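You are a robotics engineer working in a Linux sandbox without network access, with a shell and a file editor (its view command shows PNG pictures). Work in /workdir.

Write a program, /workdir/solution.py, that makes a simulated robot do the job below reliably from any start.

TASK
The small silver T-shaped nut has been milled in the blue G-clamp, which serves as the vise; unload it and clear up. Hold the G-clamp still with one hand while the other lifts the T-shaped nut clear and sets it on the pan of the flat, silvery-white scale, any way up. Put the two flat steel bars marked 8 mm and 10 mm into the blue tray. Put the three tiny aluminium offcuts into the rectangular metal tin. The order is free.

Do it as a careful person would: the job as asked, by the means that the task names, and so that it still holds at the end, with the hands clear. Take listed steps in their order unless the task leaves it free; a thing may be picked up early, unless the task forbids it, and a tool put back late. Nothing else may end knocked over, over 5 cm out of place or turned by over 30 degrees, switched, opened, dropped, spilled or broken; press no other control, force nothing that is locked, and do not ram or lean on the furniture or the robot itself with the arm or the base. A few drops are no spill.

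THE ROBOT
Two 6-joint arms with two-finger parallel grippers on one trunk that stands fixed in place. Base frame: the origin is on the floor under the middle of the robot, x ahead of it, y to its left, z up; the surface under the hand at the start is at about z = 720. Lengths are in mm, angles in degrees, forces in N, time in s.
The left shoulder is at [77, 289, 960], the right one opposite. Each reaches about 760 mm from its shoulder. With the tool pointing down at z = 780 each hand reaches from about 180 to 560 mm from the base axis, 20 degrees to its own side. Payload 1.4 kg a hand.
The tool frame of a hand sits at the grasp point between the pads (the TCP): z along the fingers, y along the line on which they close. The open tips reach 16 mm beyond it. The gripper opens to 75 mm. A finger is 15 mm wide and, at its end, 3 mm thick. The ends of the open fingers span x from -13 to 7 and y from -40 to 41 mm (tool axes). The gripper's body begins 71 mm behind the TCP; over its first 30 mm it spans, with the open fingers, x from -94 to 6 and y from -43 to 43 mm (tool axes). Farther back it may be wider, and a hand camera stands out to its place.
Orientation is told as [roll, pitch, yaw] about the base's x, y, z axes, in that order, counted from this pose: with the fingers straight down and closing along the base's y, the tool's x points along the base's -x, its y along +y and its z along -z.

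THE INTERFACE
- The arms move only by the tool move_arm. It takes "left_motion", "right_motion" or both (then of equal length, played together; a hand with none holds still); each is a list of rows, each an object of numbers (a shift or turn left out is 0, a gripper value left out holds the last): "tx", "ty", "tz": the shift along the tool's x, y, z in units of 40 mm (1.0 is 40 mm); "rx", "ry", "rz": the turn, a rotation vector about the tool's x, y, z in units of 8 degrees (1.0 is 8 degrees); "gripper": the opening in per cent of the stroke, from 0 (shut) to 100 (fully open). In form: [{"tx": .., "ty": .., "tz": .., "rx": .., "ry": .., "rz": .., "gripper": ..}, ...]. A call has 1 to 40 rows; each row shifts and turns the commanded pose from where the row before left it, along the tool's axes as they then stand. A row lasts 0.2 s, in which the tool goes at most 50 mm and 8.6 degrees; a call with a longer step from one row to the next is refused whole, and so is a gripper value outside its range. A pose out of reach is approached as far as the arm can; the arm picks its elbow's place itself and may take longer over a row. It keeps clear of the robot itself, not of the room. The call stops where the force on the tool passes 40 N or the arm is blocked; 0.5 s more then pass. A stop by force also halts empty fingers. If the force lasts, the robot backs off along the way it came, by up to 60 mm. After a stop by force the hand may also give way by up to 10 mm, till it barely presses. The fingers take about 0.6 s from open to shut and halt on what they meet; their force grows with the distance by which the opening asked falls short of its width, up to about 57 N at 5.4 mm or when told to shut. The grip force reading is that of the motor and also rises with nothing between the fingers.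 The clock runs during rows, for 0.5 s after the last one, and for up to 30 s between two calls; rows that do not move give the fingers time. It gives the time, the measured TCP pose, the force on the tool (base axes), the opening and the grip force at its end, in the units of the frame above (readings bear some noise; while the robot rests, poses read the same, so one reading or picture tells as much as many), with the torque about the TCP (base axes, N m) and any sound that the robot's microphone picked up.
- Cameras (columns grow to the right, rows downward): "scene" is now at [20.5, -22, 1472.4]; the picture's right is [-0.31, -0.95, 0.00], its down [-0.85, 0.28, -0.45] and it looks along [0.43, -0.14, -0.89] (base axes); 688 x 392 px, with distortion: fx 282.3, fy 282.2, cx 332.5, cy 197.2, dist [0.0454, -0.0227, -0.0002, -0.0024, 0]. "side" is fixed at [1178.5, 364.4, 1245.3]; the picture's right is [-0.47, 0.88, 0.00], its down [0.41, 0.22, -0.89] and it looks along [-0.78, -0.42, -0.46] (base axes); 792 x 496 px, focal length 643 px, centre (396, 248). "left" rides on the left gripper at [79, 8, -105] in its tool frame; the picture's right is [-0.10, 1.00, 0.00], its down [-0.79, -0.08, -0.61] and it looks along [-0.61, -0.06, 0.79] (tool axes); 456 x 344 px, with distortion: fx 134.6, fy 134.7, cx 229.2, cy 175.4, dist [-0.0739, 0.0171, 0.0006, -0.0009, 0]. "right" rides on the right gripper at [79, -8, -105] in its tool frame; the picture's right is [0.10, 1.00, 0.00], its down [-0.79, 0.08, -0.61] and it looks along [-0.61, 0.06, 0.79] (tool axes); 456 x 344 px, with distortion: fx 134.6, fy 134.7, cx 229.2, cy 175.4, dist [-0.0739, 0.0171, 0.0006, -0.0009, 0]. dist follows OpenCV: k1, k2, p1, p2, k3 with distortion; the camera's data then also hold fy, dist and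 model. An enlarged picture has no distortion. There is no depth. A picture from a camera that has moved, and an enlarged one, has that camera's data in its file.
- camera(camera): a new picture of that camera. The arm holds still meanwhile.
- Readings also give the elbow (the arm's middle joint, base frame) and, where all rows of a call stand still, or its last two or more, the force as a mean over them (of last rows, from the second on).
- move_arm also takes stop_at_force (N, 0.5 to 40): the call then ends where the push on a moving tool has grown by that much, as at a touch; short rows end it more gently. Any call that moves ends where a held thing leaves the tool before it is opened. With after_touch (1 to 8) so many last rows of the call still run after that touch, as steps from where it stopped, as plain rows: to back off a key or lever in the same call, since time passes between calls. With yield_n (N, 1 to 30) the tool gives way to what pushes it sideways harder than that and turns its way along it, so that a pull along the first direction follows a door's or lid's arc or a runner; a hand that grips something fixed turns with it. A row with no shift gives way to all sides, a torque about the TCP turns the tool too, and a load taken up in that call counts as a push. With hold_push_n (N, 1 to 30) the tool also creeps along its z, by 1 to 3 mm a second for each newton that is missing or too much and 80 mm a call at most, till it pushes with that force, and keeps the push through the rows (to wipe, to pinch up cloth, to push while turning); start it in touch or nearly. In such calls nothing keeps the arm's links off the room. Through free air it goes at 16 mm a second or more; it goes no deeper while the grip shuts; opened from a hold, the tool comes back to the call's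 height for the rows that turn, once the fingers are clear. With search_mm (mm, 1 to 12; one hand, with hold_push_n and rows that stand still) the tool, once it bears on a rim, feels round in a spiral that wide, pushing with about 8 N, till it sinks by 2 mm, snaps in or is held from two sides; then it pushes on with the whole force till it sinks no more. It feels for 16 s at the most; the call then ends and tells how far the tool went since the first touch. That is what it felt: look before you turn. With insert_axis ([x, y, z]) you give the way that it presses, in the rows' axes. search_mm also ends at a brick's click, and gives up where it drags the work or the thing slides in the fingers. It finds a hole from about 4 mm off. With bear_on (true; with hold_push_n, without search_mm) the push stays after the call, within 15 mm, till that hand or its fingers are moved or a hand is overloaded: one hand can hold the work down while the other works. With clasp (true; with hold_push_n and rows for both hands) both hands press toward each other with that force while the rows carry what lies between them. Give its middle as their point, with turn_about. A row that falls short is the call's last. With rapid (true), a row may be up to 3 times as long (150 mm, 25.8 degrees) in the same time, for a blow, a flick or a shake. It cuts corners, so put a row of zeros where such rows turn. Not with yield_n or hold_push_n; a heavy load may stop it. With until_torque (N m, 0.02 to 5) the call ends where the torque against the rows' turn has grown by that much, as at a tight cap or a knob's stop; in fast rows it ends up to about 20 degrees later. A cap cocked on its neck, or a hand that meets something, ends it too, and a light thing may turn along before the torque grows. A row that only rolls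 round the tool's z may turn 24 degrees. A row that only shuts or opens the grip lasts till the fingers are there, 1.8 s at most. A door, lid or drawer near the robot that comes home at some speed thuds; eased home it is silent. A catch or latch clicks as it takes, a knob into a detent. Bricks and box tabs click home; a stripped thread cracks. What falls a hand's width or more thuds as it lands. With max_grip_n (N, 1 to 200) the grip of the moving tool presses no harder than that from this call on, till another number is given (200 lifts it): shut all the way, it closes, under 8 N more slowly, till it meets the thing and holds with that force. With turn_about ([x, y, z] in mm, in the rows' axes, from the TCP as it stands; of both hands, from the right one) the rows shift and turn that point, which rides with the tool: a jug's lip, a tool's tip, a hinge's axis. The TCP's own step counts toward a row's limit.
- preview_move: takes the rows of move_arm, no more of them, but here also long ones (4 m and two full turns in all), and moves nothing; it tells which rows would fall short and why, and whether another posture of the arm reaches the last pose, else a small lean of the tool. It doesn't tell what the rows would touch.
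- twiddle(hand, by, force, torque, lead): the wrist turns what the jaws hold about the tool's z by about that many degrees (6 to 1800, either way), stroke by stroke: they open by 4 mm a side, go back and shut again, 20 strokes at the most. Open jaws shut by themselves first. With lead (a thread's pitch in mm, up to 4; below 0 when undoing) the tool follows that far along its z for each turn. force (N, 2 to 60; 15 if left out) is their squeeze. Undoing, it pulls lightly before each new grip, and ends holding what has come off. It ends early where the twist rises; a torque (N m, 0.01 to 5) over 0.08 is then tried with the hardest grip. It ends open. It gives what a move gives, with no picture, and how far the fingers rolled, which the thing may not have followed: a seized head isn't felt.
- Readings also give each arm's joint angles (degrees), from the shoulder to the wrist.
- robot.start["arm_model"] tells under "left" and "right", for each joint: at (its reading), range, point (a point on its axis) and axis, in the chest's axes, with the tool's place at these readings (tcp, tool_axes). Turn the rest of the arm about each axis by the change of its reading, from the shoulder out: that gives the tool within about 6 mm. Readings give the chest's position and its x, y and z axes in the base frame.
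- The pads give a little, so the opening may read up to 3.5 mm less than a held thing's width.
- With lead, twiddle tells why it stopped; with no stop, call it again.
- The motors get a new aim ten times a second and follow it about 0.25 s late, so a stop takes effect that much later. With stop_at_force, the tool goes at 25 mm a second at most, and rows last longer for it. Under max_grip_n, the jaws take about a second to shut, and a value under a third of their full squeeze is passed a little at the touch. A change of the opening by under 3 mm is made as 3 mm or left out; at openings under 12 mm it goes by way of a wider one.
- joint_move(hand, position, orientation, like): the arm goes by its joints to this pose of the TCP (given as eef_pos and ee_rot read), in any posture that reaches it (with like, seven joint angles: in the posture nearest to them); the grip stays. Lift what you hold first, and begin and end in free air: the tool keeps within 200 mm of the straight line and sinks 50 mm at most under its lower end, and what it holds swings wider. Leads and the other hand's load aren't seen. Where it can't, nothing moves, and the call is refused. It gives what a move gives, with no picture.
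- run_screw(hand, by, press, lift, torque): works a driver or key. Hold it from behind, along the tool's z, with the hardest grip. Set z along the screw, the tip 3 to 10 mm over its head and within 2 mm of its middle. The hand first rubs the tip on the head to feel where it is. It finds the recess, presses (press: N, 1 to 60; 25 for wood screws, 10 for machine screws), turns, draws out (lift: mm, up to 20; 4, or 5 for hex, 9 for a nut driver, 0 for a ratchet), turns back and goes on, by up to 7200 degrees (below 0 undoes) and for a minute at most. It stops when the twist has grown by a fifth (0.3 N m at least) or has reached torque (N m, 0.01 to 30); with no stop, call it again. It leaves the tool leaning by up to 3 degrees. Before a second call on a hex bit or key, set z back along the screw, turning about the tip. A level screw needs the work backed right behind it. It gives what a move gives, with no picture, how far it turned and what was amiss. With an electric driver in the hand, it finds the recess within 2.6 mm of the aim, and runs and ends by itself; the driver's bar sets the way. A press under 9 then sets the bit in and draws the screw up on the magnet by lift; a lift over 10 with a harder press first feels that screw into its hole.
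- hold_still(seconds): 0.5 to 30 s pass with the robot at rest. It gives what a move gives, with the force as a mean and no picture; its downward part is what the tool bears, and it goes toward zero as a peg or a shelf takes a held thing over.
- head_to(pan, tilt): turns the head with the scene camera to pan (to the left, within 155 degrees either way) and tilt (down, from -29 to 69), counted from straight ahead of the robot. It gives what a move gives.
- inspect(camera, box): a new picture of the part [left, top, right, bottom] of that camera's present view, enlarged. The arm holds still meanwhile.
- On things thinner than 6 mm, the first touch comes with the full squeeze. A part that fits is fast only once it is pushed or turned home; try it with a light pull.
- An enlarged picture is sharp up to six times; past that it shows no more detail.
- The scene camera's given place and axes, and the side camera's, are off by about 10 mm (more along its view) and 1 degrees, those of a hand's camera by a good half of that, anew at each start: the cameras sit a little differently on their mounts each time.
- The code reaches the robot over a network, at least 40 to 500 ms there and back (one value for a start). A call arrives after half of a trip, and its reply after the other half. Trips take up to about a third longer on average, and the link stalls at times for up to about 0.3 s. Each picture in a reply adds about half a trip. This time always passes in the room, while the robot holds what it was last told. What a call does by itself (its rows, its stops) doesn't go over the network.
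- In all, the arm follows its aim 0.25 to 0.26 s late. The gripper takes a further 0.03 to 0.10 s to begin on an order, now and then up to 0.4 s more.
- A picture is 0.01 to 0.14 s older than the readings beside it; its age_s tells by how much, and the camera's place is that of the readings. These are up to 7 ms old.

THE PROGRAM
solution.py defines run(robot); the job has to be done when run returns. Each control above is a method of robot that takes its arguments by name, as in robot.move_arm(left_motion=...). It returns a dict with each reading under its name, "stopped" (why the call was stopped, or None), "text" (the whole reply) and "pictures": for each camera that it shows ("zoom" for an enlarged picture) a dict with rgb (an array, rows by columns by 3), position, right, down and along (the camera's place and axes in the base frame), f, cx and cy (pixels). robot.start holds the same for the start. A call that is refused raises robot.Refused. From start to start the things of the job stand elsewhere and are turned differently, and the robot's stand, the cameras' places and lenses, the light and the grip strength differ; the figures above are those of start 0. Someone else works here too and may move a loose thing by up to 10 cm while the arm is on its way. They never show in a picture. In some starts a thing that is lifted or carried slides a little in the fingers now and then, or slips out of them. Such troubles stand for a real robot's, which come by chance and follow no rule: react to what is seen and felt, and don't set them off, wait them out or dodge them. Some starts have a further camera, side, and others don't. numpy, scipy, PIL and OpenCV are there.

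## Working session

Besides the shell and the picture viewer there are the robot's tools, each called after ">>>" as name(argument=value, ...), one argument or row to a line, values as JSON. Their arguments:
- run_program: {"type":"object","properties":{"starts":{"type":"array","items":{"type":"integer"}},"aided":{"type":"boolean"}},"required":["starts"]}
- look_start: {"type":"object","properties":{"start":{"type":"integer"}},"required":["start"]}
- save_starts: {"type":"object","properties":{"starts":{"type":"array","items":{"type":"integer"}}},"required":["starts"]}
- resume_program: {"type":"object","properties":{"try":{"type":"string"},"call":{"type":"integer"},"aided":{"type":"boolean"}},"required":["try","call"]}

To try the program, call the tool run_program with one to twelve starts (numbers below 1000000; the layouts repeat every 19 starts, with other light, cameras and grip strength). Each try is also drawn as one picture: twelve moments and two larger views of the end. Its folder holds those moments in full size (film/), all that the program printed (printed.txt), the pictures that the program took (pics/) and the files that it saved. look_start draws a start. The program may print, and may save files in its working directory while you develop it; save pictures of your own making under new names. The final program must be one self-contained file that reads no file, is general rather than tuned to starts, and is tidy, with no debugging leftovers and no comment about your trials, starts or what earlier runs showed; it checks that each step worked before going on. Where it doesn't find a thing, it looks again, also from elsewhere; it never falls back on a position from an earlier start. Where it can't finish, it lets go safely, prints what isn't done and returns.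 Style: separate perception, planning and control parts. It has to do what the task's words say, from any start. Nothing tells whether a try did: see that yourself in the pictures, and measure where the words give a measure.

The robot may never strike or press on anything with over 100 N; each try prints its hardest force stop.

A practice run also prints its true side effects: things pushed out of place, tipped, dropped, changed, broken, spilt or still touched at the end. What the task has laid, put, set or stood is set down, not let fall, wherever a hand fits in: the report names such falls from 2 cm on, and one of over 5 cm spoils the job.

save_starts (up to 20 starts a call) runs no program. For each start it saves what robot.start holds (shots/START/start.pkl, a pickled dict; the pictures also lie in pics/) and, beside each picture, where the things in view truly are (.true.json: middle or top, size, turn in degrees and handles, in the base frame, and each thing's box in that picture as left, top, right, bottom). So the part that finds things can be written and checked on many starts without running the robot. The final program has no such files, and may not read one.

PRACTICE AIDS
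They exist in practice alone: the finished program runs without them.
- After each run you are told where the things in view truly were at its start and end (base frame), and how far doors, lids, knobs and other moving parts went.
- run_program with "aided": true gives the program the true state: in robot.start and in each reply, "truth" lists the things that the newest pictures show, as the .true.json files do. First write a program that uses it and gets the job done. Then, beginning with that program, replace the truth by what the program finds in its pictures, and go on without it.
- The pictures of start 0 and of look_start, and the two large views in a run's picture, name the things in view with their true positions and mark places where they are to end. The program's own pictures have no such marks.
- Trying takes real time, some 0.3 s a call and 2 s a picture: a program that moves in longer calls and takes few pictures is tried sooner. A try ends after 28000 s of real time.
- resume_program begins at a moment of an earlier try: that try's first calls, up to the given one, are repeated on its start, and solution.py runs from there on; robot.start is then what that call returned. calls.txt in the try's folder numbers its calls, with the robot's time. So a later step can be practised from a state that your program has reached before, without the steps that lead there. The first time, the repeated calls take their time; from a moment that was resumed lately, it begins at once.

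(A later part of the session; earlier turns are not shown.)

```bash
cd /workdir && cat src/f_control.py src/g_job.py
```

```text
# ======================================================================================
# Control
# ======================================================================================

# The clamp is held lightly, since a full squeeze would twist it into line with the fingers.
FULL_GRIP, LIGHT_GRIP = 200.0, 14.0
# The soft arm presses with some 5 to 10 N when it is sent this far below what it touches.
PRESS_DEPTH = 18.0


class Trouble(Exception):
    """A step did not go as planned."""


def read_pose(reply, hand):
    """The pose of a hand as the motors read it."""
    axes = Rotation.from_euler("xyz", reply[hand + "_ee_rot"], degrees=True).as_matrix() @ DOWN
    return pose(reply[hand + "_eef_pos"], axes)


class Arm:
    """Drives one arm. Poses here are those that the motors read."""

    FRICTION = radians([0.2, 0.8, 0.45, 0.4, 0.2, 0.25])
    ROW_TURN = radians(6)
    ROWS_PER_CALL = 40

    def __init__(self, robot, hand, reply):
        self.robot, self.hand = robot, hand
        self.kinematics = Kinematics(reply["chest position"], hand)
        self.read(reply)
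        self.command = self.reading
        self.wide = View(robot.camera(camera=hand)["pictures"][hand], hand)
        self.mount = inverse(self.reading) @ self.wide.given

    def read(self, reply):
        self.reading, self.opening = read_pose(reply, self.hand), reply[self.hand + "_opening"]

    def joints(self, reading):
        return np.clip(self.kinematics.solve(reading)[0], self.kinematics.LOW - 0.03, self.kinematics.HIGH + 0.03)

    def send(self, rows, **options):
        for first in range(0, len(rows), self.ROWS_PER_CALL):
            reply = self.robot.move_arm(**{self.hand + "_motion": rows[first:first + self.ROWS_PER_CALL]}, **options)
            self.read(reply)
            if reply["stopped"] or "out of reach" in reply["text"]:
                self.halt(reply["stopped"] or "fell short")

    def halt(self, reason):
        """After a call that was cut short, the command is wherever the arm has got to."""
        self.command = self.reading
        raise Trouble(f"the {self.hand} arm {reason}")

    def rows_to(self, command):
        """The rows that take the commanded pose straight to another."""
        distance, angle = apart(self.command, command)
        count = max(1, int(np.ceil(max(distance / 48, angle / radians(8.4)))))
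        path = blend(self.command, command, np.linspace(0, 1, count + 1))
        self.command = command
        numbers = [(*step[:3, 3] / 40, *degrees(rotvec(step[:3, :3])) / 8) for step in inverse(path[:-1]) @ path[1:]]
        return [dict(zip(("tx", "ty", "tz", "rx", "ry", "rz"), map(float, row))) for row in numbers]

    def follow(self, waypoints, stride=30.0, opening=None, rest=1):
        """Run through waypoints, starting and ending gently and leading each joint by its friction."""
        path = np.array([self.reading, *waypoints])
        joints = self.joints(path)
        distances, angles = np.array(list(map(apart, path, path[1:]))).T
        turns = np.maximum(angles, np.abs(np.diff(joints, axis=0)).max(1))
        lengths = np.maximum(np.maximum(distances / stride, turns / self.ROW_TURN), 1e-3)
        marks, rows = np.append(0, np.cumsum(lengths)), []
        ease = np.minimum(np.arange(1, 3 + int(marks[-1] * 1.1)) * 0.35, 1)
        ease = np.minimum(ease, ease[::-1])
        lead, last = self.joints(self.command) - joints[0], joints[0]
        for mark in np.cumsum(ease) / ease.sum() * marks[-1]:
            index = min(np.searchsorted(marks, mark), len(lengths)) - 1
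            aim = self.joints(blend(path[index], path[index + 1], (mark - marks[index]) / lengths[index]))
            lead, last = np.clip(lead + 3 * (aim - last), -self.FRICTION, self.FRICTION), aim
            rows += self.rows_to(self.kinematics.forward(aim + lead))
        rows += [{"tz": 0.0} for _ in range(rest)]
        if opening is not None:
            rows[len(rows) // 2]["gripper"] = float(100 * opening / Gripper.STROKE)
        self.send(rows)
        if apart(self.reading, self.kinematics.forward(last))[0] > 30:
            self.halt("did not get where it was sent")

    def grip(self, opening, force=FULL_GRIP):
        self.send([{"gripper": float(100 * min(opening / Gripper.STROKE, 1))}], max_grip_n=force)

    def settle_parked(self):
        """Give the robot the parking pose outright, so that the commanded pose is known again."""
        parking = self.kinematics.parking
        turns = Rotation.from_matrix(parking[:3, :3] @ DOWN).as_euler("xyz", degrees=True)
        self.read(self.robot.joint_move(hand=self.hand, position=parking[:3, 3].tolist(), orientation=turns.tolist()))
        self.command = parking

    def picture(self, point, zoom):
        """An enlarged picture round a point that is given in the camera's frame."""
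        box = self.wide.box(self.wide.pixels(point), zoom)
        for _ in range(3):
            view = View(self.robot.inspect(camera=self.hand, box=box)["pictures"]["zoom"], self.hand)
            if apart(view.given, self.reading @ self.mount)[0] < 1.5:
                break
            self.read(self.robot.hold_still(seconds=0.5))
        return view


class Head:
    """Covers the bench with enlarged pictures from the scene camera."""

    FOCAL = 1250.0

    def __init__(self, robot):
        self.robot = robot

    def pictures(self, pan, roots):
        """Turn the head and take overlapping pictures of all that lies within reach of the shoulders."""
        self.robot.head_to(pan=pan, tilt=58)
        wide = View(self.robot.camera(camera="scene")["pictures"]["scene"], "scene")
        grid = cuboid(*[np.arange(low, high + 1, 20) for low, high in World.REGION.T], [BENCH + 15])
        grid = grid[np.min([np.linalg.norm((grid - root)[:, :2], axis=1) for root in roots], 0) < 800]
        pixels = np.clip(wide.pixels(apply(inverse(wide.given), grid)), 0, wide.size)
        zoom = self.FOCAL / wide.focal[0]
        width, height = wide.size / zoom
        boxes = []
        for row in self.centres(pixels[:, 1], height):
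            band = pixels[np.abs(pixels[:, 1] - row) < height / 3, 0]
            boxes += [wide.box(np.array([column, row]), zoom) for column in self.centres(band, width)]
        return [View(self.robot.inspect(camera="scene", box=box)["pictures"]["zoom"], "scene") for box in boxes]

    @staticmethod
    def centres(values, size):
        """The middles of overlapping tiles that cover a range."""
        low, high = values.min() + size / 2, values.max() - size / 2
        return np.linspace(low, high, 1 + int(np.ceil(max(high - low, 0) / (0.9 * size))))


class Hand:
    """An arm together with its error model: it moves to true poses, grips and takes pictures."""

    def __init__(self, arm, world, planner):
        self.arm, self.planner = arm, planner
        self.name, self.model = arm.hand, world.models[arm.hand]
        self.other, self.grasp, self.gripped_at, self.parked = None, None, None, False

    def tool(self):
        return self.model.tool(self.arm.reading)

    def travel(self, goal, opening=None):
        """Go to a pose over the top of everything on the bench, setting the opening on the way."""
        self.parked = False
        route = self.planner.route(self.name, self.tool(), goal, opening or self.arm.opening)
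        self.arm.follow(self.model.reading(route), opening=opening, rest=2)

    def step(self, goal, stride=12.0):
        """Go straight to a pose, by so many millimetres a row."""
        self.arm.follow([self.model.reading(goal)], stride)

    def rise(self):
        tool = self.tool()
        height = BENCH + TRAVEL_HEIGHT - lowest(tool, self.arm.opening)
        if height > 5:
            self.step(raised(tool, height), 15)

    def withdraw(self):
        """Let go and park; the other hand first backs off if it is in the way."""
        if not self.parked:
            self.release()
            self.other.give_way()
            self.travel(self.model.tool(self.arm.kinematics.parking))
            self.arm.settle_parked()
            self.parked = True

    def give_way(self):
        if not self.parked:
            other = self.other
            stop = self.planner.retreat(self.name, self.tool(), self.arm.opening, other.tool(), other.arm.opening)
            if stop is not None:
                if not self.carries():
                    self.release()
                self.travel(stop)

    def descend(self, goal, heights, leeway):
        """Sink to each height above a pose in turn, correcting for how the arm trails."""
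        trim = np.zeros(3)
        for index, height in enumerate([*heights, heights[-1], heights[-1]]):
            self.step(pose(trim) @ raised(goal, height), 12 if height > 0 else 3)
            lack = (raised(goal, height) - self.tool())[:3, 3]
            trim += 0.4 * np.clip(lack, -3, 3)
            if lack[2] < -leeway - 8 or (index >= len(heights) - 1 and (height > 0 or lack[2] > -2)):
                break
        if -lack[2] > leeway:
            raise Trouble(f"the {self.name} hand met something on its way down")

    def pinch(self, grasp):
        """Shut the fingers and make sure that something of about the right width is between them."""
        self.grasp, self.gripped_at = grasp, self.tool()
        self.arm.grip(0, LIGHT_GRIP if grasp.thing.shape is CLAMP else FULL_GRIP)
        if not min(grasp.width - 6, 10) < self.arm.opening < min(grasp.width + 9, grasp.opening - 4):
            self.release()
            raise Trouble(f"the {self.name} hand missed the {grasp.thing.shape.name}")
        self.grasp = grasp._replace(width=self.arm.opening)

    def carries(self):
        return self.grasp is not None and self.grasp.thing.shape is not CLAMP and self.arm.opening > 6

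    def lower(self, goal):
        """Set the carried part down; one that has slid in the fingers may touch a little early."""
        self.descend(goal, [45, 18, 7, 0], 14)
        if not self.carries():
            raise Trouble(f"the {self.grasp.thing.shape.name} slipped")
        self.release()

    def drag(self, touch, shift):
        """Press lightly on a part's top, by commanding a pose below it, and draw the part along."""
        self.descend(touch, [40, 15, 3], 7)
        pressing = raised(touch, -PRESS_DEPTH)
        for goal in (pressing, pose(shift) @ pressing, pose(shift) @ raised(touch, 15)):
            self.step(goal, 6)

    def put_back(self):
        """Set the carried part down where it was taken."""
        self.travel(raised(self.gripped_at, TRAVEL_HEIGHT))
        self.lower(self.gripped_at)

    def put_down(self):
        """Set the carried part down right below the hand."""
        tool = self.tool()
        self.lower(raised(tool, self.gripped_at[2, 3] - tool[2, 3]))

    def release(self):
        if self.grasp:
            opening, self.grasp = max(self.arm.opening, self.grasp.width) + 2 * RELEASE_SPARE + 2, None
            self.arm.grip(opening)

    def look(self, point, zooms):
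        """Take pictures round a point, with both hands and what they carry masked out."""
        camera = inverse(self.tool() @ self.model.eye())
        views = [self.arm.picture(apply(camera, point), zoom) for zoom in zooms]
        for view in views:
            view.block([apply(camera, hull) for hand in (self, self.other) for hull in hand.hulls()])
        return views

    def hulls(self):
        """Convex pieces that cover the hand and its load, as far as they may hide the bench."""
        pieces = Gripper.hulls(self.arm.opening)
        if self.carries():
            load = self.planner.load(self.grasp)
            pieces.append(load.mean(0) + 1.25 * (load - load.mean(0)))
        return [] if self.parked else [apply(self.tool(), piece) for piece in pieces]


# ======================================================================================
# The job
# ======================================================================================

class Scout:
    """Looks round with the head's and the hands' cameras to keep the world up to date."""

    PANS = (0, 9, -9)
    # Turn, lean and distance of the hand for looks at one place from different sides.
    ANGLES = ((0.0, 0.1, 220), (0.7, 0.4, 270), (-0.7, 0.25, 320))
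    CLOSE_ANGLES = ((-0.5, 0.3, 190), (0.5, 0.3, 190))
    GRID = cuboid((330, 500, 670), np.arange(-600, 601, 240), (BENCH,))

    def __init__(self, robot, hands, world, planner):
        self.head, self.hands, self.world, self.planner = Head(robot), hands, world, planner
        self.roots = np.array([hand.arm.kinematics.root for hand in hands.values()])
        self.pans = itertools.cycle(self.PANS)
        self.leads, self.measured, self.calibrated = {}, set(), set()

    def survey(self, wanted):
        """Build the world anew from the head's pictures, and note doubtful sightings as leads."""
        for hand in self.hands.values():
            self.measure_fingertips(hand)
            hand.withdraw()
        views = self.head.pictures(next(self.pans), self.roots)
        before = {thing.shape: self.world.spot(thing)[:2] for thing in self.world.things if thing.shape.large}
        self.world.forget()
        for shape, count in wanted.items():
            candidates = self.world.candidates(views, [shape], World.REGION, count=3 + 2 * count) if count else []
            if not self.world.admit(views, candidates, count, SURE) and shape in before:
                unmoved = [trial for trial in candidates if np.linalg.norm(trial.place[:2] - before[shape]) < 15]
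                self.world.admit(views, unmoved, count, FAINT)
            spots = [trial.place[:2] for trial in candidates if trial.likeness > FAINT]
            self.leads[shape.name] = [np.append(spot, BENCH) for spot in spots
                                      if self.world.free_spots(shape, BENCH, spot[None])]
        self.world.map_clutter(views)

    def measure_fingertips(self, hand):
        """Find out how a hand's camera sits on its mount, unless that is known."""
        if hand.name not in self.measured:
            if hand.arm.opening < Gripper.STROKE - 1:
                hand.arm.grip(Gripper.STROKE)
            if self.world.calibrate_mount(hand.arm.picture(apply(inverse(hand.arm.mount), 10 * Z), 3.0)):
                self.measured.add(hand.name)

    def calibrate(self):
        """Learn each arm's errors by looking at the large parts from three postures."""
        large = [self.world.frame(thing)[:3, 3] for thing in self.world.things if thing.shape.large]
        if len(large) < 2:
            raise Trouble("too little was found on the bench")
        for hand in reversed(self.hands.values()):
            if hand.name not in self.calibrated:
                hand.other.withdraw()
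                arm = hand.arm.kinematics
                first, second = sorted(large, key=lambda point: np.linalg.norm(point - arm.root))[:2]
                looks = ((first + second) / 2, 0, 0.1), (first, -0.9, 0.3), (np.mean(large, 0), 0.5, 0.7)
                for point, turn, lean in looks:
                    hand.travel(self.planner.viewpoint(hand.name, point, turn * arm.side, lean, 280, 0.3))
                    self.measure_fingertips(hand)
                    self.world.observe(hand.look(point, [1.6, 2.6]))
                self.calibrated.add(hand.name)

    def confirm(self, hand, thing, point, zooms):
        """Correct the world with a close look, and make sure that a part and its neighbours have not moved."""
        views = hand.look(point, zooms)
        fit, eye = self.world.observe(views), apply(hand.tool(), hand.model.eye()[:3, 3])
        for seen, support in fit.support.items():
            if support < 0.33 and fit.extent[seen] > 10 and self.world.in_sight(seen, eye) > 0.35:
                if seen is thing or (seen.level == BENCH and self.world.shows_elsewhere(views, seen)):
                    raise Trouble(f"the {seen.shape.name} is not where it was")

    def look_for(self, hand, shapes, point, reach, least, angles):
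        """Look at a place from one side after another until a part is found there."""
        small, sights = not shapes[0].large, []
        for angle in angles:
            views = self.visit(hand, point, angle)
            thing = self.world.find_near(views, shapes, point, reach, least)
            if thing and (not small or self.verify(thing, least, hand)):
                return thing
            sights.append(self.world.strange_sight(views[-1]))
        fallen = self.world.find_fallen(sights, shapes, point) if small and len(sights) > 1 else []
        return next((thing for thing in fallen if self.verify(thing, least, hand)), None)

    def visit(self, hand, point, angle):
        """Go and look at a place, and correct the world with the pictures."""
        hand.other.withdraw()
        hand.travel(self.planner.viewpoint(hand.name, point, *angle))
        views = hand.look(point, [1.6, 3.0])
        self.world.observe(views)
        return views

    def nearest_hand(self, point):
        return self.hands[HANDS[np.linalg.norm((self.roots - point)[:, :2], axis=1).argmin()]]

    def verify(self, thing, least, hand=None):
        """Keep a small part only if it looks right from close by; one that lies askew must do so from two sides."""
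        point, likenesses = self.world.spot(thing), []
        self.world.belief.loosen(thing.prop, [4, 0.1, 0.1])
        for angle in self.CLOSE_ANGLES:
            views = self.visit(hand or self.nearest_hand(point), point, angle)
            likenesses.append(self.world.likeness(views, thing, self.world.belief.mean))
            if likenesses[-1] > least and self.world.settle(thing):
                return True
        if np.mean(likenesses) < least:
            self.world.things.remove(thing)
        return thing in self.world.things

    def recover(self, shapes, count, point):
        """Take a close look where a part went astray: it may have fallen and lie any way up."""
        for thing in self.world.loose(shapes[0]):
            if np.linalg.norm(self.world.spot(thing) - point) < 120:
                self.verify(thing, LIKELY)
        if len(self.world.loose(shapes[0])) < count:
            self.look_for(self.nearest_hand(point), shapes, point, 140, LIKELY, self.ANGLES)

    def search(self, shapes):
        """Look for a part where the head saw something like it, in the holders and then all over."""
        holders = [self.world.spot(holder) for holder in self.world.holders()]
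        for point in self.leads[shapes[0].name][:3] + holders + list(self.GRID):
            hand = self.nearest_hand(point)
            if np.linalg.norm((hand.arm.kinematics.root - point)[:2]) < 730:
                if self.look_for(hand, shapes, point, 140, LIKELY, self.ANGLES[:1]):
                    return
        print(f"No {shapes[0].name} was found.")


class Job:
    """Puts the parts away one by one, and starts again from a fresh survey after any trouble."""

    # How often the job is taken up again, and after how many failures one kind of part is given up.
    ROUNDS, PATIENCE = 14, 7

    def __init__(self, robot):
        reply = robot.hold_still(seconds=0.5)
        arms = {name: Arm(robot, name, reply) for name in HANDS}
        self.world = World(arms)
        self.planner = Planner(self.world)
        self.hands = {name: Hand(arm, self.world, self.planner) for name, arm in arms.items()}
        for name, hand in self.hands.items():
            hand.other = self.hands[other_hand(name)]
        self.scout = Scout(robot, self.hands, self.world, self.planner)
        self.stowed = {goal: [] for goal in GOALS}
        self.last_seen, self.failures = {}, Counter()

    def run(self):
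        for _ in range(self.ROUNDS):
            self.attempt(self.work)
            self.make_safe()
            if not any(map(self.pending, GOALS)):
                break
        self.report()

    def report(self):
        for goal in GOALS:
            name, holder = goal.shapes[0].name, goal.holder.name
            print(f"NOT DONE: {self.lacking(goal)} x {name} to the {holder}." if self.lacking(goal)
                  else f"Done: {goal.count} x {name} to the {holder}.")
        for hand in self.hands.values():
            if not hand.parked:
                print(f"NOT DONE: the {hand.name} hand could not be brought clear.")

    @staticmethod
    def attempt(action, *arguments):
        """Tell whether an action went through. No failure may end the program with a part in the air."""
        try:
            action(*arguments)
            return True
        except Exception as trouble:
            print(f"Setback: {trouble}.")
            return False

    def lacking(self, goal):
        return goal.count - len(self.stowed[goal])

    def pending(self, goal):
        return self.lacking(goal) > 0 and self.failures[goal] < self.PATIENCE

    def make_safe(self):
        """Put back what is carried, let go of everything, and bring both hands clear."""
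        for hand in self.hands.values():
            for action in (hand.put_back, hand.put_down):
                if hand.carries():
                    self.attempt(action)
        highest_first = sorted(self.hands.values(), key=lambda hand: -hand.tool()[2, 3])
        for _ in range(3):
            if all([self.attempt(hand.withdraw) for hand in highest_first]):
                break

    def work(self):
        """One round: survey the bench and put away what is left. A try counts as failed until it has worked."""
        wanted = dict.fromkeys((SCALE, TRAY, CLAMP, TIN), 1)
        self.scout.survey(wanted | {goal.shapes[0]: self.lacking(goal) for goal in GOALS[::-1]})
        self.scout.calibrate()
        for shape in wanted:
            if not self.world.all(shape):
                self.scout.search([shape])
        for goal in GOALS:
            self.restock(goal)
        for goal, point in self.last_seen.items():
            self.scout.recover(goal.shapes, self.lacking(goal), point)
        for goal in sorted(GOALS, key=lambda goal: self.failures[goal] // 3):
            while self.pending(goal):
                self.failures[goal] += 1
                if not self.put_one_away(goal):
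                    self.failures[goal] += 2
                    break
                self.failures[goal] -= 1

    def restock(self, goal):
        """Enter the parts that have been put away at their places in the holder."""
        self.world.things = [thing for thing in self.world.things if not thing.stowed or thing.shape not in goal.shapes]
        for holder, (shape, frame, holder_then) in itertools.product(self.world.all(goal.holder), self.stowed[goal]):
            self.world.stow(shape, frame, holder, holder_then)

    def put_one_away(self, goal):
        """Take one part to its holder, and tell whether a part and a way were found."""
        holder = self.world.first(goal.holder)
        if holder and not self.world.loose(goal.shapes[0]):
            self.scout.search(goal.shapes)
        loose = self.world.loose(goal.shapes[0]) if holder else []
        if goal in self.last_seen:
            loose.sort(key=lambda thing: np.linalg.norm(self.world.spot(thing) - self.last_seen[goal]))
        for thing in loose:
            if self.world.lies_in(thing, holder):
                self.note_stowed(thing, holder, goal)
                return True
            plan = self.plan(thing, holder, goal)
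            if plan:
                self.carry_out(plan, goal)
                return True
            print(f"No way was found to take the {thing.shape.name} to the {holder.shape.name}.")
        if loose:
            self.draw_out(loose[0], goal)
        return False

    def draw_out(self, thing, goal):
        """Move a part that can't be gripped where it lies, and start again from there."""
        drag = best_of(self.planner.drag(name, thing) for name in HANDS)
        if drag:
            hand, touch = self.hands[drag.hand], partial(self.planner.tool, drag)
            self.last_seen[goal] = self.world.spot(thing) + drag.shift
            hand.other.withdraw()
            hand.arm.grip(0, LIGHT_GRIP)
            hand.travel(self.planner.standoff(hand.name, touch(), thing))
            self.scout.confirm(hand, thing, self.world.spot(thing), [1.7, 3.4])
            hand.drag(touch(), drag.shift)
            raise Trouble(f"the {thing.shape.name} had to be drawn into the open")

    def plan(self, thing, holder, goal):
        """The nut is moved while the clamp is held, unless it is out of the clamp already."""
        if thing.shape not in NUT:
            return self.planner.plan(thing, holder, goal)
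        clamp = self.world.first(CLAMP)
        plan = clamp and self.planner.plan_with_hold(thing, holder, goal, clamp)
        if clamp and not plan and clamp.outside(self.world.belief.mean, self.world.frame(thing)[:3, 3]) > 0:
            return self.planner.plan(thing, holder, goal)
        return plan

    def carry_out(self, plan, goal):
        """Take, carry and set down a part. A hold on the clamp lasts throughout, unless it bars the way."""
        hand, thing = self.hands[plan.grasp.hand], plan.grasp.thing
        helper = hand.other
        if plan.hold:
            hand.withdraw()
            self.take(helper, plan.hold)
            self.world.belief.loosen(plan.hold.thing.place, [3, 3, 0.05])
            self.world.belief.loosen(thing.place, [1.5, 1.5, 0.03])
        else:
            helper.withdraw()
        try:
            self.take(hand, plan.grasp)
            self.world.things.remove(thing)
            hand.rise()
            if plan.hold and self.planner.arm_gap(helper.name, helper.tool()[None], plan.hold.opening,
                                                  self.planner.onward(plan), plan.grasp.opening).min() < 12:
                helper.withdraw()
            holder = self.deliver(hand, plan.drop, goal)
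        finally:
            self.last_seen[goal] = np.append(apply(hand.tool(), 12 * Z)[:2], BENCH)
        self.check_stowed(hand, plan.grasp, holder, goal)
        if plan.hold:
            helper.withdraw()

    def take(self, hand, grasp):
        """Come down on a part with two looks on the way, and grip it."""
        thing, tool = grasp.thing, partial(self.planner.tool, grasp)
        point = apply(tool(), 12 * Z)
        hand.travel(self.planner.standoff(hand.name, tool(), thing), grasp.opening)
        self.scout.confirm(hand, thing, point, [1.7, 3.4])
        hand.descend(tool(), [16 + (CLAMP if thing.shape in NUT else thing.shape).size[2]], 15)
        self.scout.confirm(hand, thing, point, [2.2])
        hand.descend(tool(), [16, 7, 0], 7)
        hand.pinch(grasp)

    def deliver(self, hand, drop, goal):
        """Carry a part to its holder and set it down; after trouble, find the holder again and plan anew."""
        holder = drop.thing
        for _ in range(3):
            if drop.cost < BARRED and self.attempt(self.set_down, hand, drop):
                return holder
            if not hand.carries():
                raise Trouble(f"the {goal.shapes[0].name} was lost on the way")
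            hand.rise()
            holder = self.find_again(hand, holder, goal)
            drop = self.planner.drop(hand.grasp, holder, goal)
        raise Trouble(f"the {goal.shapes[0].name} could not be set down")

    def set_down(self, hand, drop):
        """Come over the holder, see that it is still there, and lower the part onto its floor."""
        tool = partial(self.planner.tool, drop)
        hand.travel(raised(tool(), TRAVEL_HEIGHT))
        self.scout.confirm(hand, drop.thing, apply(tool(), self.planner.load(hand.grasp).mean(0)), [1.5])
        hand.lower(tool())

    def find_again(self, hand, holder, goal):
        """Look for a holder round its last place, with the hand that carries a part for it."""
        self.world.things.remove(holder)
        self.restock(goal)
        holder = self.scout.look_for(hand, [holder.shape], self.world.spot(holder), 130, LIKELY, Scout.ANGLES[::-1])
        if not holder:
            raise Trouble(f"the {goal.holder.name} is not to be seen")
        self.restock(goal)
        return holder

    def check_stowed(self, hand, grasp, holder, goal):
        """Draw back from a part that has been set down, and see that it lies in its holder."""
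        frame = hand.tool() @ inverse(grasp.held)
        expected = self.world.stow(grasp.thing.shape, frame, holder, self.world.frame(holder))
        standoff = self.planner.standoff(hand.name, hand.tool(), expected)
        self.world.things.remove(expected)
        hand.step(standoff, 15)
        views = hand.look(frame[:3, 3], [1.7, 3.4])
        self.world.observe(views)
        trial = self.world.try_thing(views, expected.shape, place_of(frame), expected.level)
        thing = next(iter(self.world.admit(views, [trial], 1, 0.4)), None)
        thing = thing or self.scout.look_for(hand, goal.shapes, frame[:3, 3], 35, 0.4, Scout.ANGLES[:2])
        if not thing or not self.world.lies_in(thing, holder):
            raise Trouble(f"the {expected.shape.name} was not seen in the {holder.shape.name}")
        self.note_stowed(thing, holder, goal)

    def note_stowed(self, thing, holder, goal):
        thing.stowed = True
        self.last_seen.pop(goal, None)
        self.stowed[goal].append((thing.shape, self.world.frame(thing), self.world.frame(holder)))


def run(robot):
    Job(robot).run()
```

```bash
cd /workdir && cat src/d_world.py
```

```text
class ArmModel:
    """Where a hand and its camera truly are, given the pose that the motors read.

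    The errors are the joints' offsets and their sag, the pose of the arm's stand and of the camera on its
    mount, and a small remainder that wanders as the arm moves.
    """

    WANDER = np.array([1.1, 1.1, 1.1, 0.004, 0.004, 0.003])

    def __init__(self, belief, kinematics, mount):
        self.belief, self.kinematics, self.mount = belief, kinematics, mount
        self.offsets = belief.add(0, radians([0.5, 0.6, 0.5, 3.3, 1.4, 3.1]))
        self.sag = belief.add(0, radians([0.5, 0.5, 1.0, 0.5]))
        self.stand = belief.add(0, [13, 2, 4, 0.01, 0.01, 0.001])
        self.lens = belief.add(0, [3, 3, 8, 0.007, 0.007, 0.007])
        self.wander = belief.add(0, self.WANDER)
        self.slots = np.concatenate([self.offsets, self.sag, self.stand, self.lens, self.wander])
        self.last_seen = pose()

    def tool(self, reading, mean=None):
        """The true pose of the hand at a reading."""
        mean = self.belief.mean if mean is None else mean
        joints = self.kinematics.solve(reading)[0]
        _, shoulder, elbow, wrist, yaw, _ = np.moveaxis(joints, -1, 0)
        pitch = shoulder + elbow + wrist
        load = vectors(np.sin(shoulder), np.sin(shoulder + elbow), np.sin(pitch), np.tanh(3 * yaw))
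        bent = joints + mean[self.offsets]
        bent[..., 1:5] += load * mean[self.sag]
        root, wander = pose(self.kinematics.root), mean[self.wander]
        plain, true = self.kinematics.forward(np.stack([joints, bent]))
        true = root @ twist(mean[self.stand]) @ inverse(root) @ true @ inverse(plain) @ reading
        return pose(true[..., :3, 3] + wander[:3], rot(wander[3:]) @ true[..., :3, :3])

    def reading(self, tool, rounds=3):
        """What the motors must read for the hand to be at a pose."""
        reading = tool
        for _ in range(rounds):
            reading = tool @ inverse(self.tool(reading)) @ reading
        return reading

    def eye(self, mean=None):
        """The camera's pose in the tool frame."""
        return self.mount @ twist((self.belief.mean if mean is None else mean)[self.lens])

    def camera(self, mean, view):
        return self.tool(view.given @ inverse(self.mount), mean) @ self.eye(mean)

    def arrive(self, view):
        """Take note that the arm has moved on since its last picture."""
        distance, angle = apart(self.last_seen, view.given)
        self.belief.fade(self.wander, 0.9 * np.exp(-distance / 200 - angle), self.WANDER)
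        self.last_seen = view.given


def cast(view, camera, pixels, height):
    """Where the rays through pixels meet a level plane."""
    rays = view.rays(pixels) @ camera[:3, :3].T
    return (camera[:3, 3] + rays * ((height - camera[2, 3]) / np.minimum(rays[:, 2:], -1e-3)))[:, :2]


def edge_nearness(sights, height, origin, cell, shape):
    """On a grid in a level plane: how near an edge of each direction is, and last how near any are."""
    points, tangents = [], []
    for view, camera in sights:
        here, ahead = (cast(view, camera, (view.points + k * view.tangents)[view.unblocked()], height) for k in (0, 1))
        points.append((here - origin) / cell)
        tangents.append(unit(ahead - here))
    near = np.exp(-0.5 * np.square(distance_maps(np.concatenate(points), np.concatenate(tangents), shape) / 1.4))
    busy = near.mean(0, keepdims=True)
    return np.round(100 * np.concatenate([near - busy, busy])).astype(np.int16)


def match_outline(shape, sights, level, region, allowed):
    """Yield the places (x, y, yaw) in a region at which a part's outline meets the edges seen, best first."""
    outline, cell = shape.outline, np.clip(shape.radius / 25, 1.0, 2.5)
    spots = vectors(*np.meshgrid(*[np.arange(low, high, cell) for low, high in region.T]))
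    (rows, columns), rim = spots.shape[:2], int(shape.radius / cell) + 2
    near = edge_nearness(sights, level + outline.point[:, 2].mean(), region[0] - rim * cell, cell,
                         (rows + 2 * rim, columns + 2 * rim))

    def mean_at(points, layers):
        total = np.zeros((rows, columns), np.int16)
        for (u, v), layer in zip(np.round(points[:, :2] / cell).astype(int) + rim, layers):
            total += near[layer, v:v + rows, u:u + columns]
        return total / np.float32(100 * max(len(points), 1))

    lengthwise = np.abs(outline.tangent[:, 0]) > 0.7
    best, best_yaw = np.zeros((2, rows, columns), np.float32)
    for yaw in np.arange(0, shape.period, 1.6 * cell / shape.radius):
        turn = about(Z, yaw).T
        along, across = (mean_at(outline.point[part] @ turn, direction_bin(outline.tangent[part] @ turn))
                         for part in (lengthwise, ~lengthwise))
        score = (along + across + np.minimum(along, across)) / 3
        if len(shape.lettering):
            score += 0.3 * mean_at(shape.lettering @ turn, itertools.repeat(BINS))
        best_yaw[score > best] = yaw
        np.maximum(best, score, out=best)
    good = best > 0.2
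    best[good] *= allowed(spots[good])
    while best.max() > 0.2:
        v, u = np.unravel_index(best.argmax(), best.shape)
        yield np.append(spots[v, u], best_yaw[v, u])
        cv2.circle(best, (int(u), int(v)), int(0.45 * shape.size[1] / cell), 0, -1)


def edge_share(edges, frames, view, camera, reach):
    """For each pose of a part: the share of its edges facing the camera that have an edgel within reach."""
    local = inverse(camera) @ frames
    sight = -unit(np.einsum("nij,ni->nj", local[:, :3, :3], local[:, :3, 3]))
    facing = np.maximum(sight @ edges.faces[:, 0].T, sight @ edges.faces[:, 1].T) > 0.1
    here, ahead = (view.pixels(apply(local, edges.point + k * edges.tangent)) for k in (0, 1))
    distance = view.edge_distance(here, direction_bin(ahead - here)) * local[:, 2:3, 3] / view.focal[0]
    return (np.exp(-0.5 * np.square(distance / reach)) * facing).sum(1) / np.maximum(facing.sum(1), 1)


def match_fallen(shape, sights, point, random, count=40000):
    """The score, place and prop at which a part that fell near a point best meets the edges seen from several sides."""
    tilts = random.normal(0, 0.25, (count, 2)) * (random.random((count, 1)) < 0.7)
    trials = np.column_stack([random.normal(point[:2], 42, (count, 2)), random.uniform(0, shape.period, count),
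                              random.normal(-5, 14, count), tilts])
    for stage, reach in enumerate(np.geomspace(2.5, 0.7, 7), 1):
        chosen = random.permutation(len(shape.edges.point))[:50 * stage]
        edges, (places, props) = Edges(*(column[chosen] for column in shape.edges)), np.split(trials.copy(), 2, 1)
        sunk = apply(resting_pose(places, props * [0, 1, 1], 0, shape.size[2]), edges.point)[..., 2].min(1)
        props[:, 0] = np.maximum(props[:, 0], 0) - sunk
        batches = np.array_split(resting_pose(places, props, BENCH, shape.size[2]), 1 + len(trials) // 1000)
        scores = np.mean([np.concatenate([edge_share(edges, frames, *sight, reach) for frames in batches])
                          for sight in sights], 0) - 0.08 * np.square(props[:, 1:]).sum(1)
        best = np.argsort(-scores)[:max(len(trials) // 16, 20)]
        jitter = random.normal(0, reach, (8 * len(best), 6)) / [1.4, 1.4, shape.radius, 1.4, shape.radius, shape.radius]
        trials = np.concatenate([trials[best], np.repeat(trials[best], 8, 0) + jitter])
    return scores[best[0]], places[best[0]], props[best[0]]


def blueness(sights, points):
    """How much bluer than red the pictures are at these points, from -1 to 1."""
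    colours = [np.zeros((0, 3))]
    for view, camera in sights:
        local = apply(inverse(camera), points)
        colours.append(sample(view.rgb, view.pixels(local))[view.shows(local)])
    red, _, blue = np.concatenate(colours).T
    return np.median((blue - red) / (blue + red + 1)) if len(red) else 0.0


# A part supposed at a place, how like that part the pictures look, and the belief that would follow from it.
Trial = namedtuple("Trial", "likeness place thing fit")

# How like a part something must look to be taken for it from afar and from close by, and to be worth a closer look.
SURE, LIKELY, FAINT = 0.7, 0.58, 0.45


class World:
    """What is known of the bench: the parts on it and the errors of the cameras and arms."""

    REGION = np.array([[130.0, -780.0], [860.0, 780.0]])

    def __init__(self, arms):
        self.belief = Belief()
        self.head = self.belief.add(0, [5, 5, 18, 0.013, 0.013, 0.013])
        self.models = {hand: ArmModel(self.belief, arm.kinematics, arm.mount) for hand, arm in arms.items()}
        self.lasting = len(self.belief.mean)
        self.things = []
        self.clutter = None

    def locate(self, mean, view):
        """The true pose of the camera that took a view."""
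        if view.camera == "scene":
            return view.given @ twist(mean[self.head])
        return self.models[view.camera].camera(mean, view)

    def sights(self, views):
        return [(view, self.locate(self.belief.mean, view)) for view in views]

    def frame(self, thing):
        return thing.frame(self.belief.mean)

    def size(self, thing):
        return self.belief.mean[thing.sizes]

    def spot(self, thing):
        """The point of the bench under a part's middle."""
        return np.append(self.belief.mean[thing.place[:2]], BENCH)

    def rise(self, thing):
        return self.belief.mean[thing.prop[0]]

    def loose(self, shape):
        """The parts of a kind that have not been put away."""
        return [thing for thing in self.all(shape) if not thing.stowed]

    def all(self, shape):
        return [thing for thing in self.things if thing.shape.name == shape.name]

    def first(self, shape):
        return next(iter(self.all(shape)), None)

    def holders(self):
        return [thing for thing in self.things if thing.shape.floor]

    def over_floor(self, holder, spots):
        """Which spots lie well within the floor of a holder."""
        local, floor = apply(inverse(self.frame(holder)), np.insert(spots, 2, 0, -1)), holder.shape.floor
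        return (np.abs(local[..., :2] - floor.middle) < np.divide(floor.size, 2) - 8).all(-1)

    def lies_in(self, thing, holder):
        return thing.level > BENCH and self.over_floor(holder, self.spot(thing)[:2]) and self.rise(thing) < 8

    def new_thing(self, shape, place, level, spread=(2.5, 2.5, 0.05)):
        return Thing(shape, self.belief.add([*place, *shape.size, 0, 0, 0], [*spread, *shape.slack, 0, 0, 0]), level)

    def sighted_thing(self, view, shape, place, level, spread):
        """A part supposed at a place in a picture: it moves with the errors of that camera."""
        thing = self.new_thing(shape, place, level, spread)
        marks = apply(self.frame(thing), [[0, 0, shape.size[2]], [10, 0, shape.size[2]]])
        rays = apply(inverse(self.locate(self.belief.mean, view)), marks)

        def seen_place(mean):
            camera = self.locate(mean, view)
            ways = rays @ camera[:3, :3].T
            middle, ahead = camera[:3, 3] + ways * (marks[:, 2:] - camera[2, 3]) / ways[:, 2:]
            return np.append(middle[:2], (ahead - middle) @ about(Z, place[2])[:, 1] / 10)

        self.belief.tie(thing.place, seen_place, self.camera_slots(view))
        return thing

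    def stow(self, shape, frame, holder, holder_then):
        """Add a part that lay at a frame in a holder. A box that is found anew may be taken either way round."""
        turn, period = place_of(holder_then)[2] - place_of(self.frame(holder))[2], holder.shape.period
        local = pose(axes=about(Z, period * round(turn / period))) @ inverse(holder_then) @ frame
        thing = self.new_thing(shape, place_of(self.frame(holder) @ local), BENCH + holder.shape.floor.height)
        self.belief.tie(thing.place[:2], lambda mean: (holder.frame(mean) @ local)[:2, 3], holder.place)
        thing.stowed = True
        self.things.append(thing)
        return thing

    def camera_slots(self, view):
        return self.head if view.camera == "scene" else self.models[view.camera].slots

    def showing(self, views, thing):
        """Those views that show some of a part."""
        points = thing.points(self.belief.mean, thing.shape.outline.point)
        return [view for view, camera in self.sights(views) if view.shows(apply(inverse(camera), points)).any()]

    def gap(self, thing, other, mean):
        """The distance between the footprints of two parts."""
        return min(b.outside(mean, a.points(mean, a.shape.outline.point)).min()
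                   for a, b in ((thing, other), (other, thing)))

    def fit(self, views, things):
        occluders = self.things + [thing for thing in things if thing not in self.things]
        return self.belief.fit(views, things, occluders, self.locate, self.camera_slots(views[0]))

    def calibrate_mount(self, view):
        """Find a hand's camera relative to its open fingertips."""
        model, size = self.models[view.camera], len(self.belief.mean)
        tips = self.new_thing(FINGERTIPS, np.zeros(3), 0, np.zeros(3))
        fit = self.belief.fit([view], [tips], [], lambda mean, _: model.eye(mean), model.lens)
        if fit.support[tips] > 0.75:
            self.belief.adopt(fit)
        self.belief.truncate(size)
        return fit.support[tips] > 0.75

    def likeness(self, views, thing, mean):
        """How well the pictures bear a part out: its edges and lettering are there, and no other edges cross it."""
        shape, top = thing.shape, mean[thing.sizes[2]]
        near = [other for other in self.things if other is not thing and self.gap(thing, other, mean) < 40]
        (found, shown, foreign), length, in_sight = np.zeros((3, 3)), 1, False
        for view in views:
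            trace = Trace(view, [thing] + near, self.things + [thing], mean, self.locate)
            own, in_sight = trace.owner == 0, in_sight | trace.seen[0]
            if own.any():
                found += np.bincount(trace.axis[own], trace.measure(mean, 0)[2][own], 3)
                shown += np.bincount(trace.axis[own], trace.share[own], 3)
                length += (trace.share * trace.blur)[own].sum() / shape.blur * shape.spacing
                camera = inverse(thing.frame(mean)) @ self.locate(mean, view)
                spots = cast(view, camera, view.points[trace.unexplained(mean)], top)
                foreign[:2] += np.histogram(thing.beyond_rim(mean, spots), [-shape.blank, 0, 6])[0]
                foreign[2] += (np.linalg.norm(spots[:, None] - shape.lettering[:, :2], axis=-1) < 6.5).any(1).sum()
        on_top, around, lettering = foreign / length
        weakest = (found[:2] / np.maximum(shown[:2], 6)).min()
        return (0.6 * found.sum() / max(shown.sum(), 1) + 0.4 * weakest + 0.8 * min(lettering, 0.45)
                - 1.3 * on_top - 0.3 * around - max(0.45 - np.mean(in_sight), 0))

    def intrusion(self, thing, mean):
        """How deep a flat-lying part would reach into a neighbour, or into the wall of the box that it lies in."""
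        points, depths = thing.points(mean, thing.shape.outline.point), [0.0]
        for other in self.things:
            outside = other.outside(mean, points)
            if other.level == thing.level and CLAMP not in (thing.shape, other.shape):
                depths.append(-outside.min())
            elif other.shape in (TRAY, TIN) and outside.min() < 0 and thing.level > BENCH:
                depths.append(outside.max() + 2)
        return max(depths)

    def colour_fits(self, views, thing):
        """The tray is bluer than the bench round it, and the tin is not."""
        if thing.shape not in (TRAY, TIN):
            return True
        rings = [thing.shape.outline.point * scale for scale in ([0.8, 0.8, 1], [1.5, 1.6, 0])]
        inside, outside = (blueness(self.sights(views), thing.points(self.belief.mean, ring)) for ring in rings)
        return (inside - outside > 0.11) == (thing.shape is TRAY)

    def free_spots(self, shape, level, spots):
        """Where the middle of such a part could be at a level, given the other parts."""
        free, held = np.ones(len(spots), bool), np.full(len(spots), level == BENCH)
        margin = 0.35 * shape.size[:2].min()
        for other in self.things:
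            if other.shape is CLAMP:
                free &= other.distance(self.belief.mean, np.insert(spots, 2, level + 4, 1), 50) > min(margin, 6)
            elif other.shape.floor and BENCH + other.shape.floor.height == level:
                held |= self.over_floor(other, spots)
            elif other.level == level:
                free &= other.outside(self.belief.mean, spots) > margin
        return free & held

    def try_thing(self, views, shape, place, level, spread=(2.5, 2.5, 0.05)):
        """The likeness of a part supposed at a place, and the belief that would result."""
        size = len(self.belief.mean)
        thing = self.sighted_thing(views[0], shape, place, level, spread)
        views, trial = self.showing(views, thing), Trial(-1.0, place, thing, None)
        if views and self.colour_fits(views, thing):
            fit = self.fit(views, [thing])
            overlap = max(self.intrusion(thing, fit.mean) - 2, 0)
            trial = Trial(self.likeness(views, thing, fit.mean) - 0.2 * overlap, place, thing, fit)
        self.belief.truncate(size)
        return trial

    def candidates(self, views, shapes, region, levels=(BENCH,), count=4):
        """Trials of a part at the likeliest places in a region, best first."""
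        trials = []
        for shape, level in itertools.product(shapes, levels):
            if self.free_spots(shape, level, cuboid(*np.linspace(*region, 15).T, [0])[:, :2]).any():
                places = match_outline(shape, self.sights(views), level, region, partial(self.free_spots, shape, level))
                trials += [self.try_thing(views, shape, place, level) for place in itertools.islice(places, count)]
        return sorted(trials, key=lambda trial: -trial.likeness)

    def admit(self, views, candidates, wanted, least):
        """Add the best candidates to the world, as far as they are convincing."""
        found = []
        for likeness, place, thing, _ in candidates:
            shape, level = thing.shape, thing.level
            if len(found) < wanted and likeness > least - 0.1 and self.free_spots(shape, level, place[None, :2]):
                trials = [self.try_thing(views, shape, place, level) for _ in range(2)]
                trial = max(trials, key=lambda trial: trial.likeness)
                if trial.likeness > least:
                    self.belief.adopt(trial.fit)
                    self.things.append(trial.thing)
                    found.append(trial.thing)
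        return found

    def find_near(self, views, shapes, point, reach, least):
        """Look round a point for one part, on the bench and in the holders, and add it to the world."""
        levels = {BENCH} | {BENCH + holder.shape.floor.height for holder in self.holders() if not shapes[0].large}
        candidates = self.candidates(views, shapes, point[:2] + [[-reach], [reach]], sorted(levels))
        return next(iter(self.admit(views, candidates, 1, least)), None)

    def strange_sight(self, view):
        """A view with its camera's present pose, cut down to the edgels that no known part explains."""
        trace = Trace(view, self.things, self.things, self.belief.mean, self.locate)
        view.map_edgels(trace.unexplained(self.belief.mean) & view.unblocked())
        return view, self.locate(self.belief.mean, view)

    def find_fallen(self, sights, shapes, point):
        """Yield the parts, in any attitude, that best explain the strange edges round a point."""
        matches = [(*match_fallen(shape, sights, point, self.belief.random), shape) for shape in shapes]
        for score, place, prop, shape in sorted(matches, key=lambda match: -match[0])[:2]:
            if score > 0.36:
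                under = [holder for holder in self.holders() if self.over_floor(holder, place[:2])]
                floor = sum(holder.shape.floor.height for holder in under)
                thing = self.new_thing(shape, place, BENCH + floor)
                self.belief.reset(thing.prop, prop - [floor, 0, 0], 0)
                self.things.append(thing)
                yield thing

    def settle(self, thing):
        """Take a part to lie flat if it nearly does."""
        rise, *tilts = self.belief.mean[thing.prop]
        flat = rise < 3 and np.hypot(*tilts) < radians(5.5)
        if flat:
            self.belief.pin(thing.prop)
        return flat

    def shows_elsewhere(self, views, thing):
        """Whether the pictures show a part some way off the place where it is believed to be."""
        middle = self.frame(thing)[:2, 3]
        self.things.remove(thing)
        candidates = self.candidates(views, [thing.shape], middle + [[-120], [120]], [thing.level], 2)
        self.things.append(thing)
        return any(trial.likeness > SURE and np.linalg.norm(trial.place[:2] - middle) > 12 for trial in candidates)

    def map_clutter(self, views):
        """Note where strong edges that belong to no known part suggest other things on the bench."""
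        spots = []
        for view, camera in self.sights(views):
            pixels = view.points[view.strengths > 0.45]
            foreign = np.ones(len(pixels), bool)
            for thing, share in itertools.product(self.things, (-0.6, 0, 0.5, 1)):
                height = thing.level + share * thing.shape.size[2]
                foreign &= thing.outside(self.belief.mean, cast(view, camera, pixels, height)) > 5
            spots.append(cast(view, camera, pixels[foreign], BENCH + 8))
        spots = np.concatenate(spots)
        self.clutter = cKDTree(spots[cKDTree(spots).query(spots, [8])[0][:, 0] < 6])

    def observe(self, views):
        """Correct the belief with a hand's pictures, and tell how well each part in them was borne out."""
        self.models[views[0].camera].arrive(views[0])
        things = [thing for thing in self.things if self.showing(views, thing)]
        fit = self.fit(views, things)
        doubted = [thing for thing in things if fit.support[thing] < 0.4]
        if doubted:
            rest = self.fit(views, [thing for thing in things if thing not in doubted])
            fit = Fit(rest.mean, rest.covariance, fit.support | rest.support, fit.extent | rest.extent)
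        if sum(fit.extent[thing] for thing in things if fit.support[thing] > 0.55) > 25:
            self.belief.adopt(fit)
        return fit

    def in_sight(self, thing, eye):
        """The share of a part's top outline that no other part hides from a point."""
        points = thing.points(self.belief.mean, thing.shape.outline.point)
        others = [other for other in self.things if other is not thing]
        return 1 - Trace.hidden(thing, points, eye, others, self.belief.mean).mean()

    def forget(self):
        """Drop all parts, but keep what has been learnt of the cameras and arms."""
        self.things = []
        self.belief.truncate(self.lasting)
```

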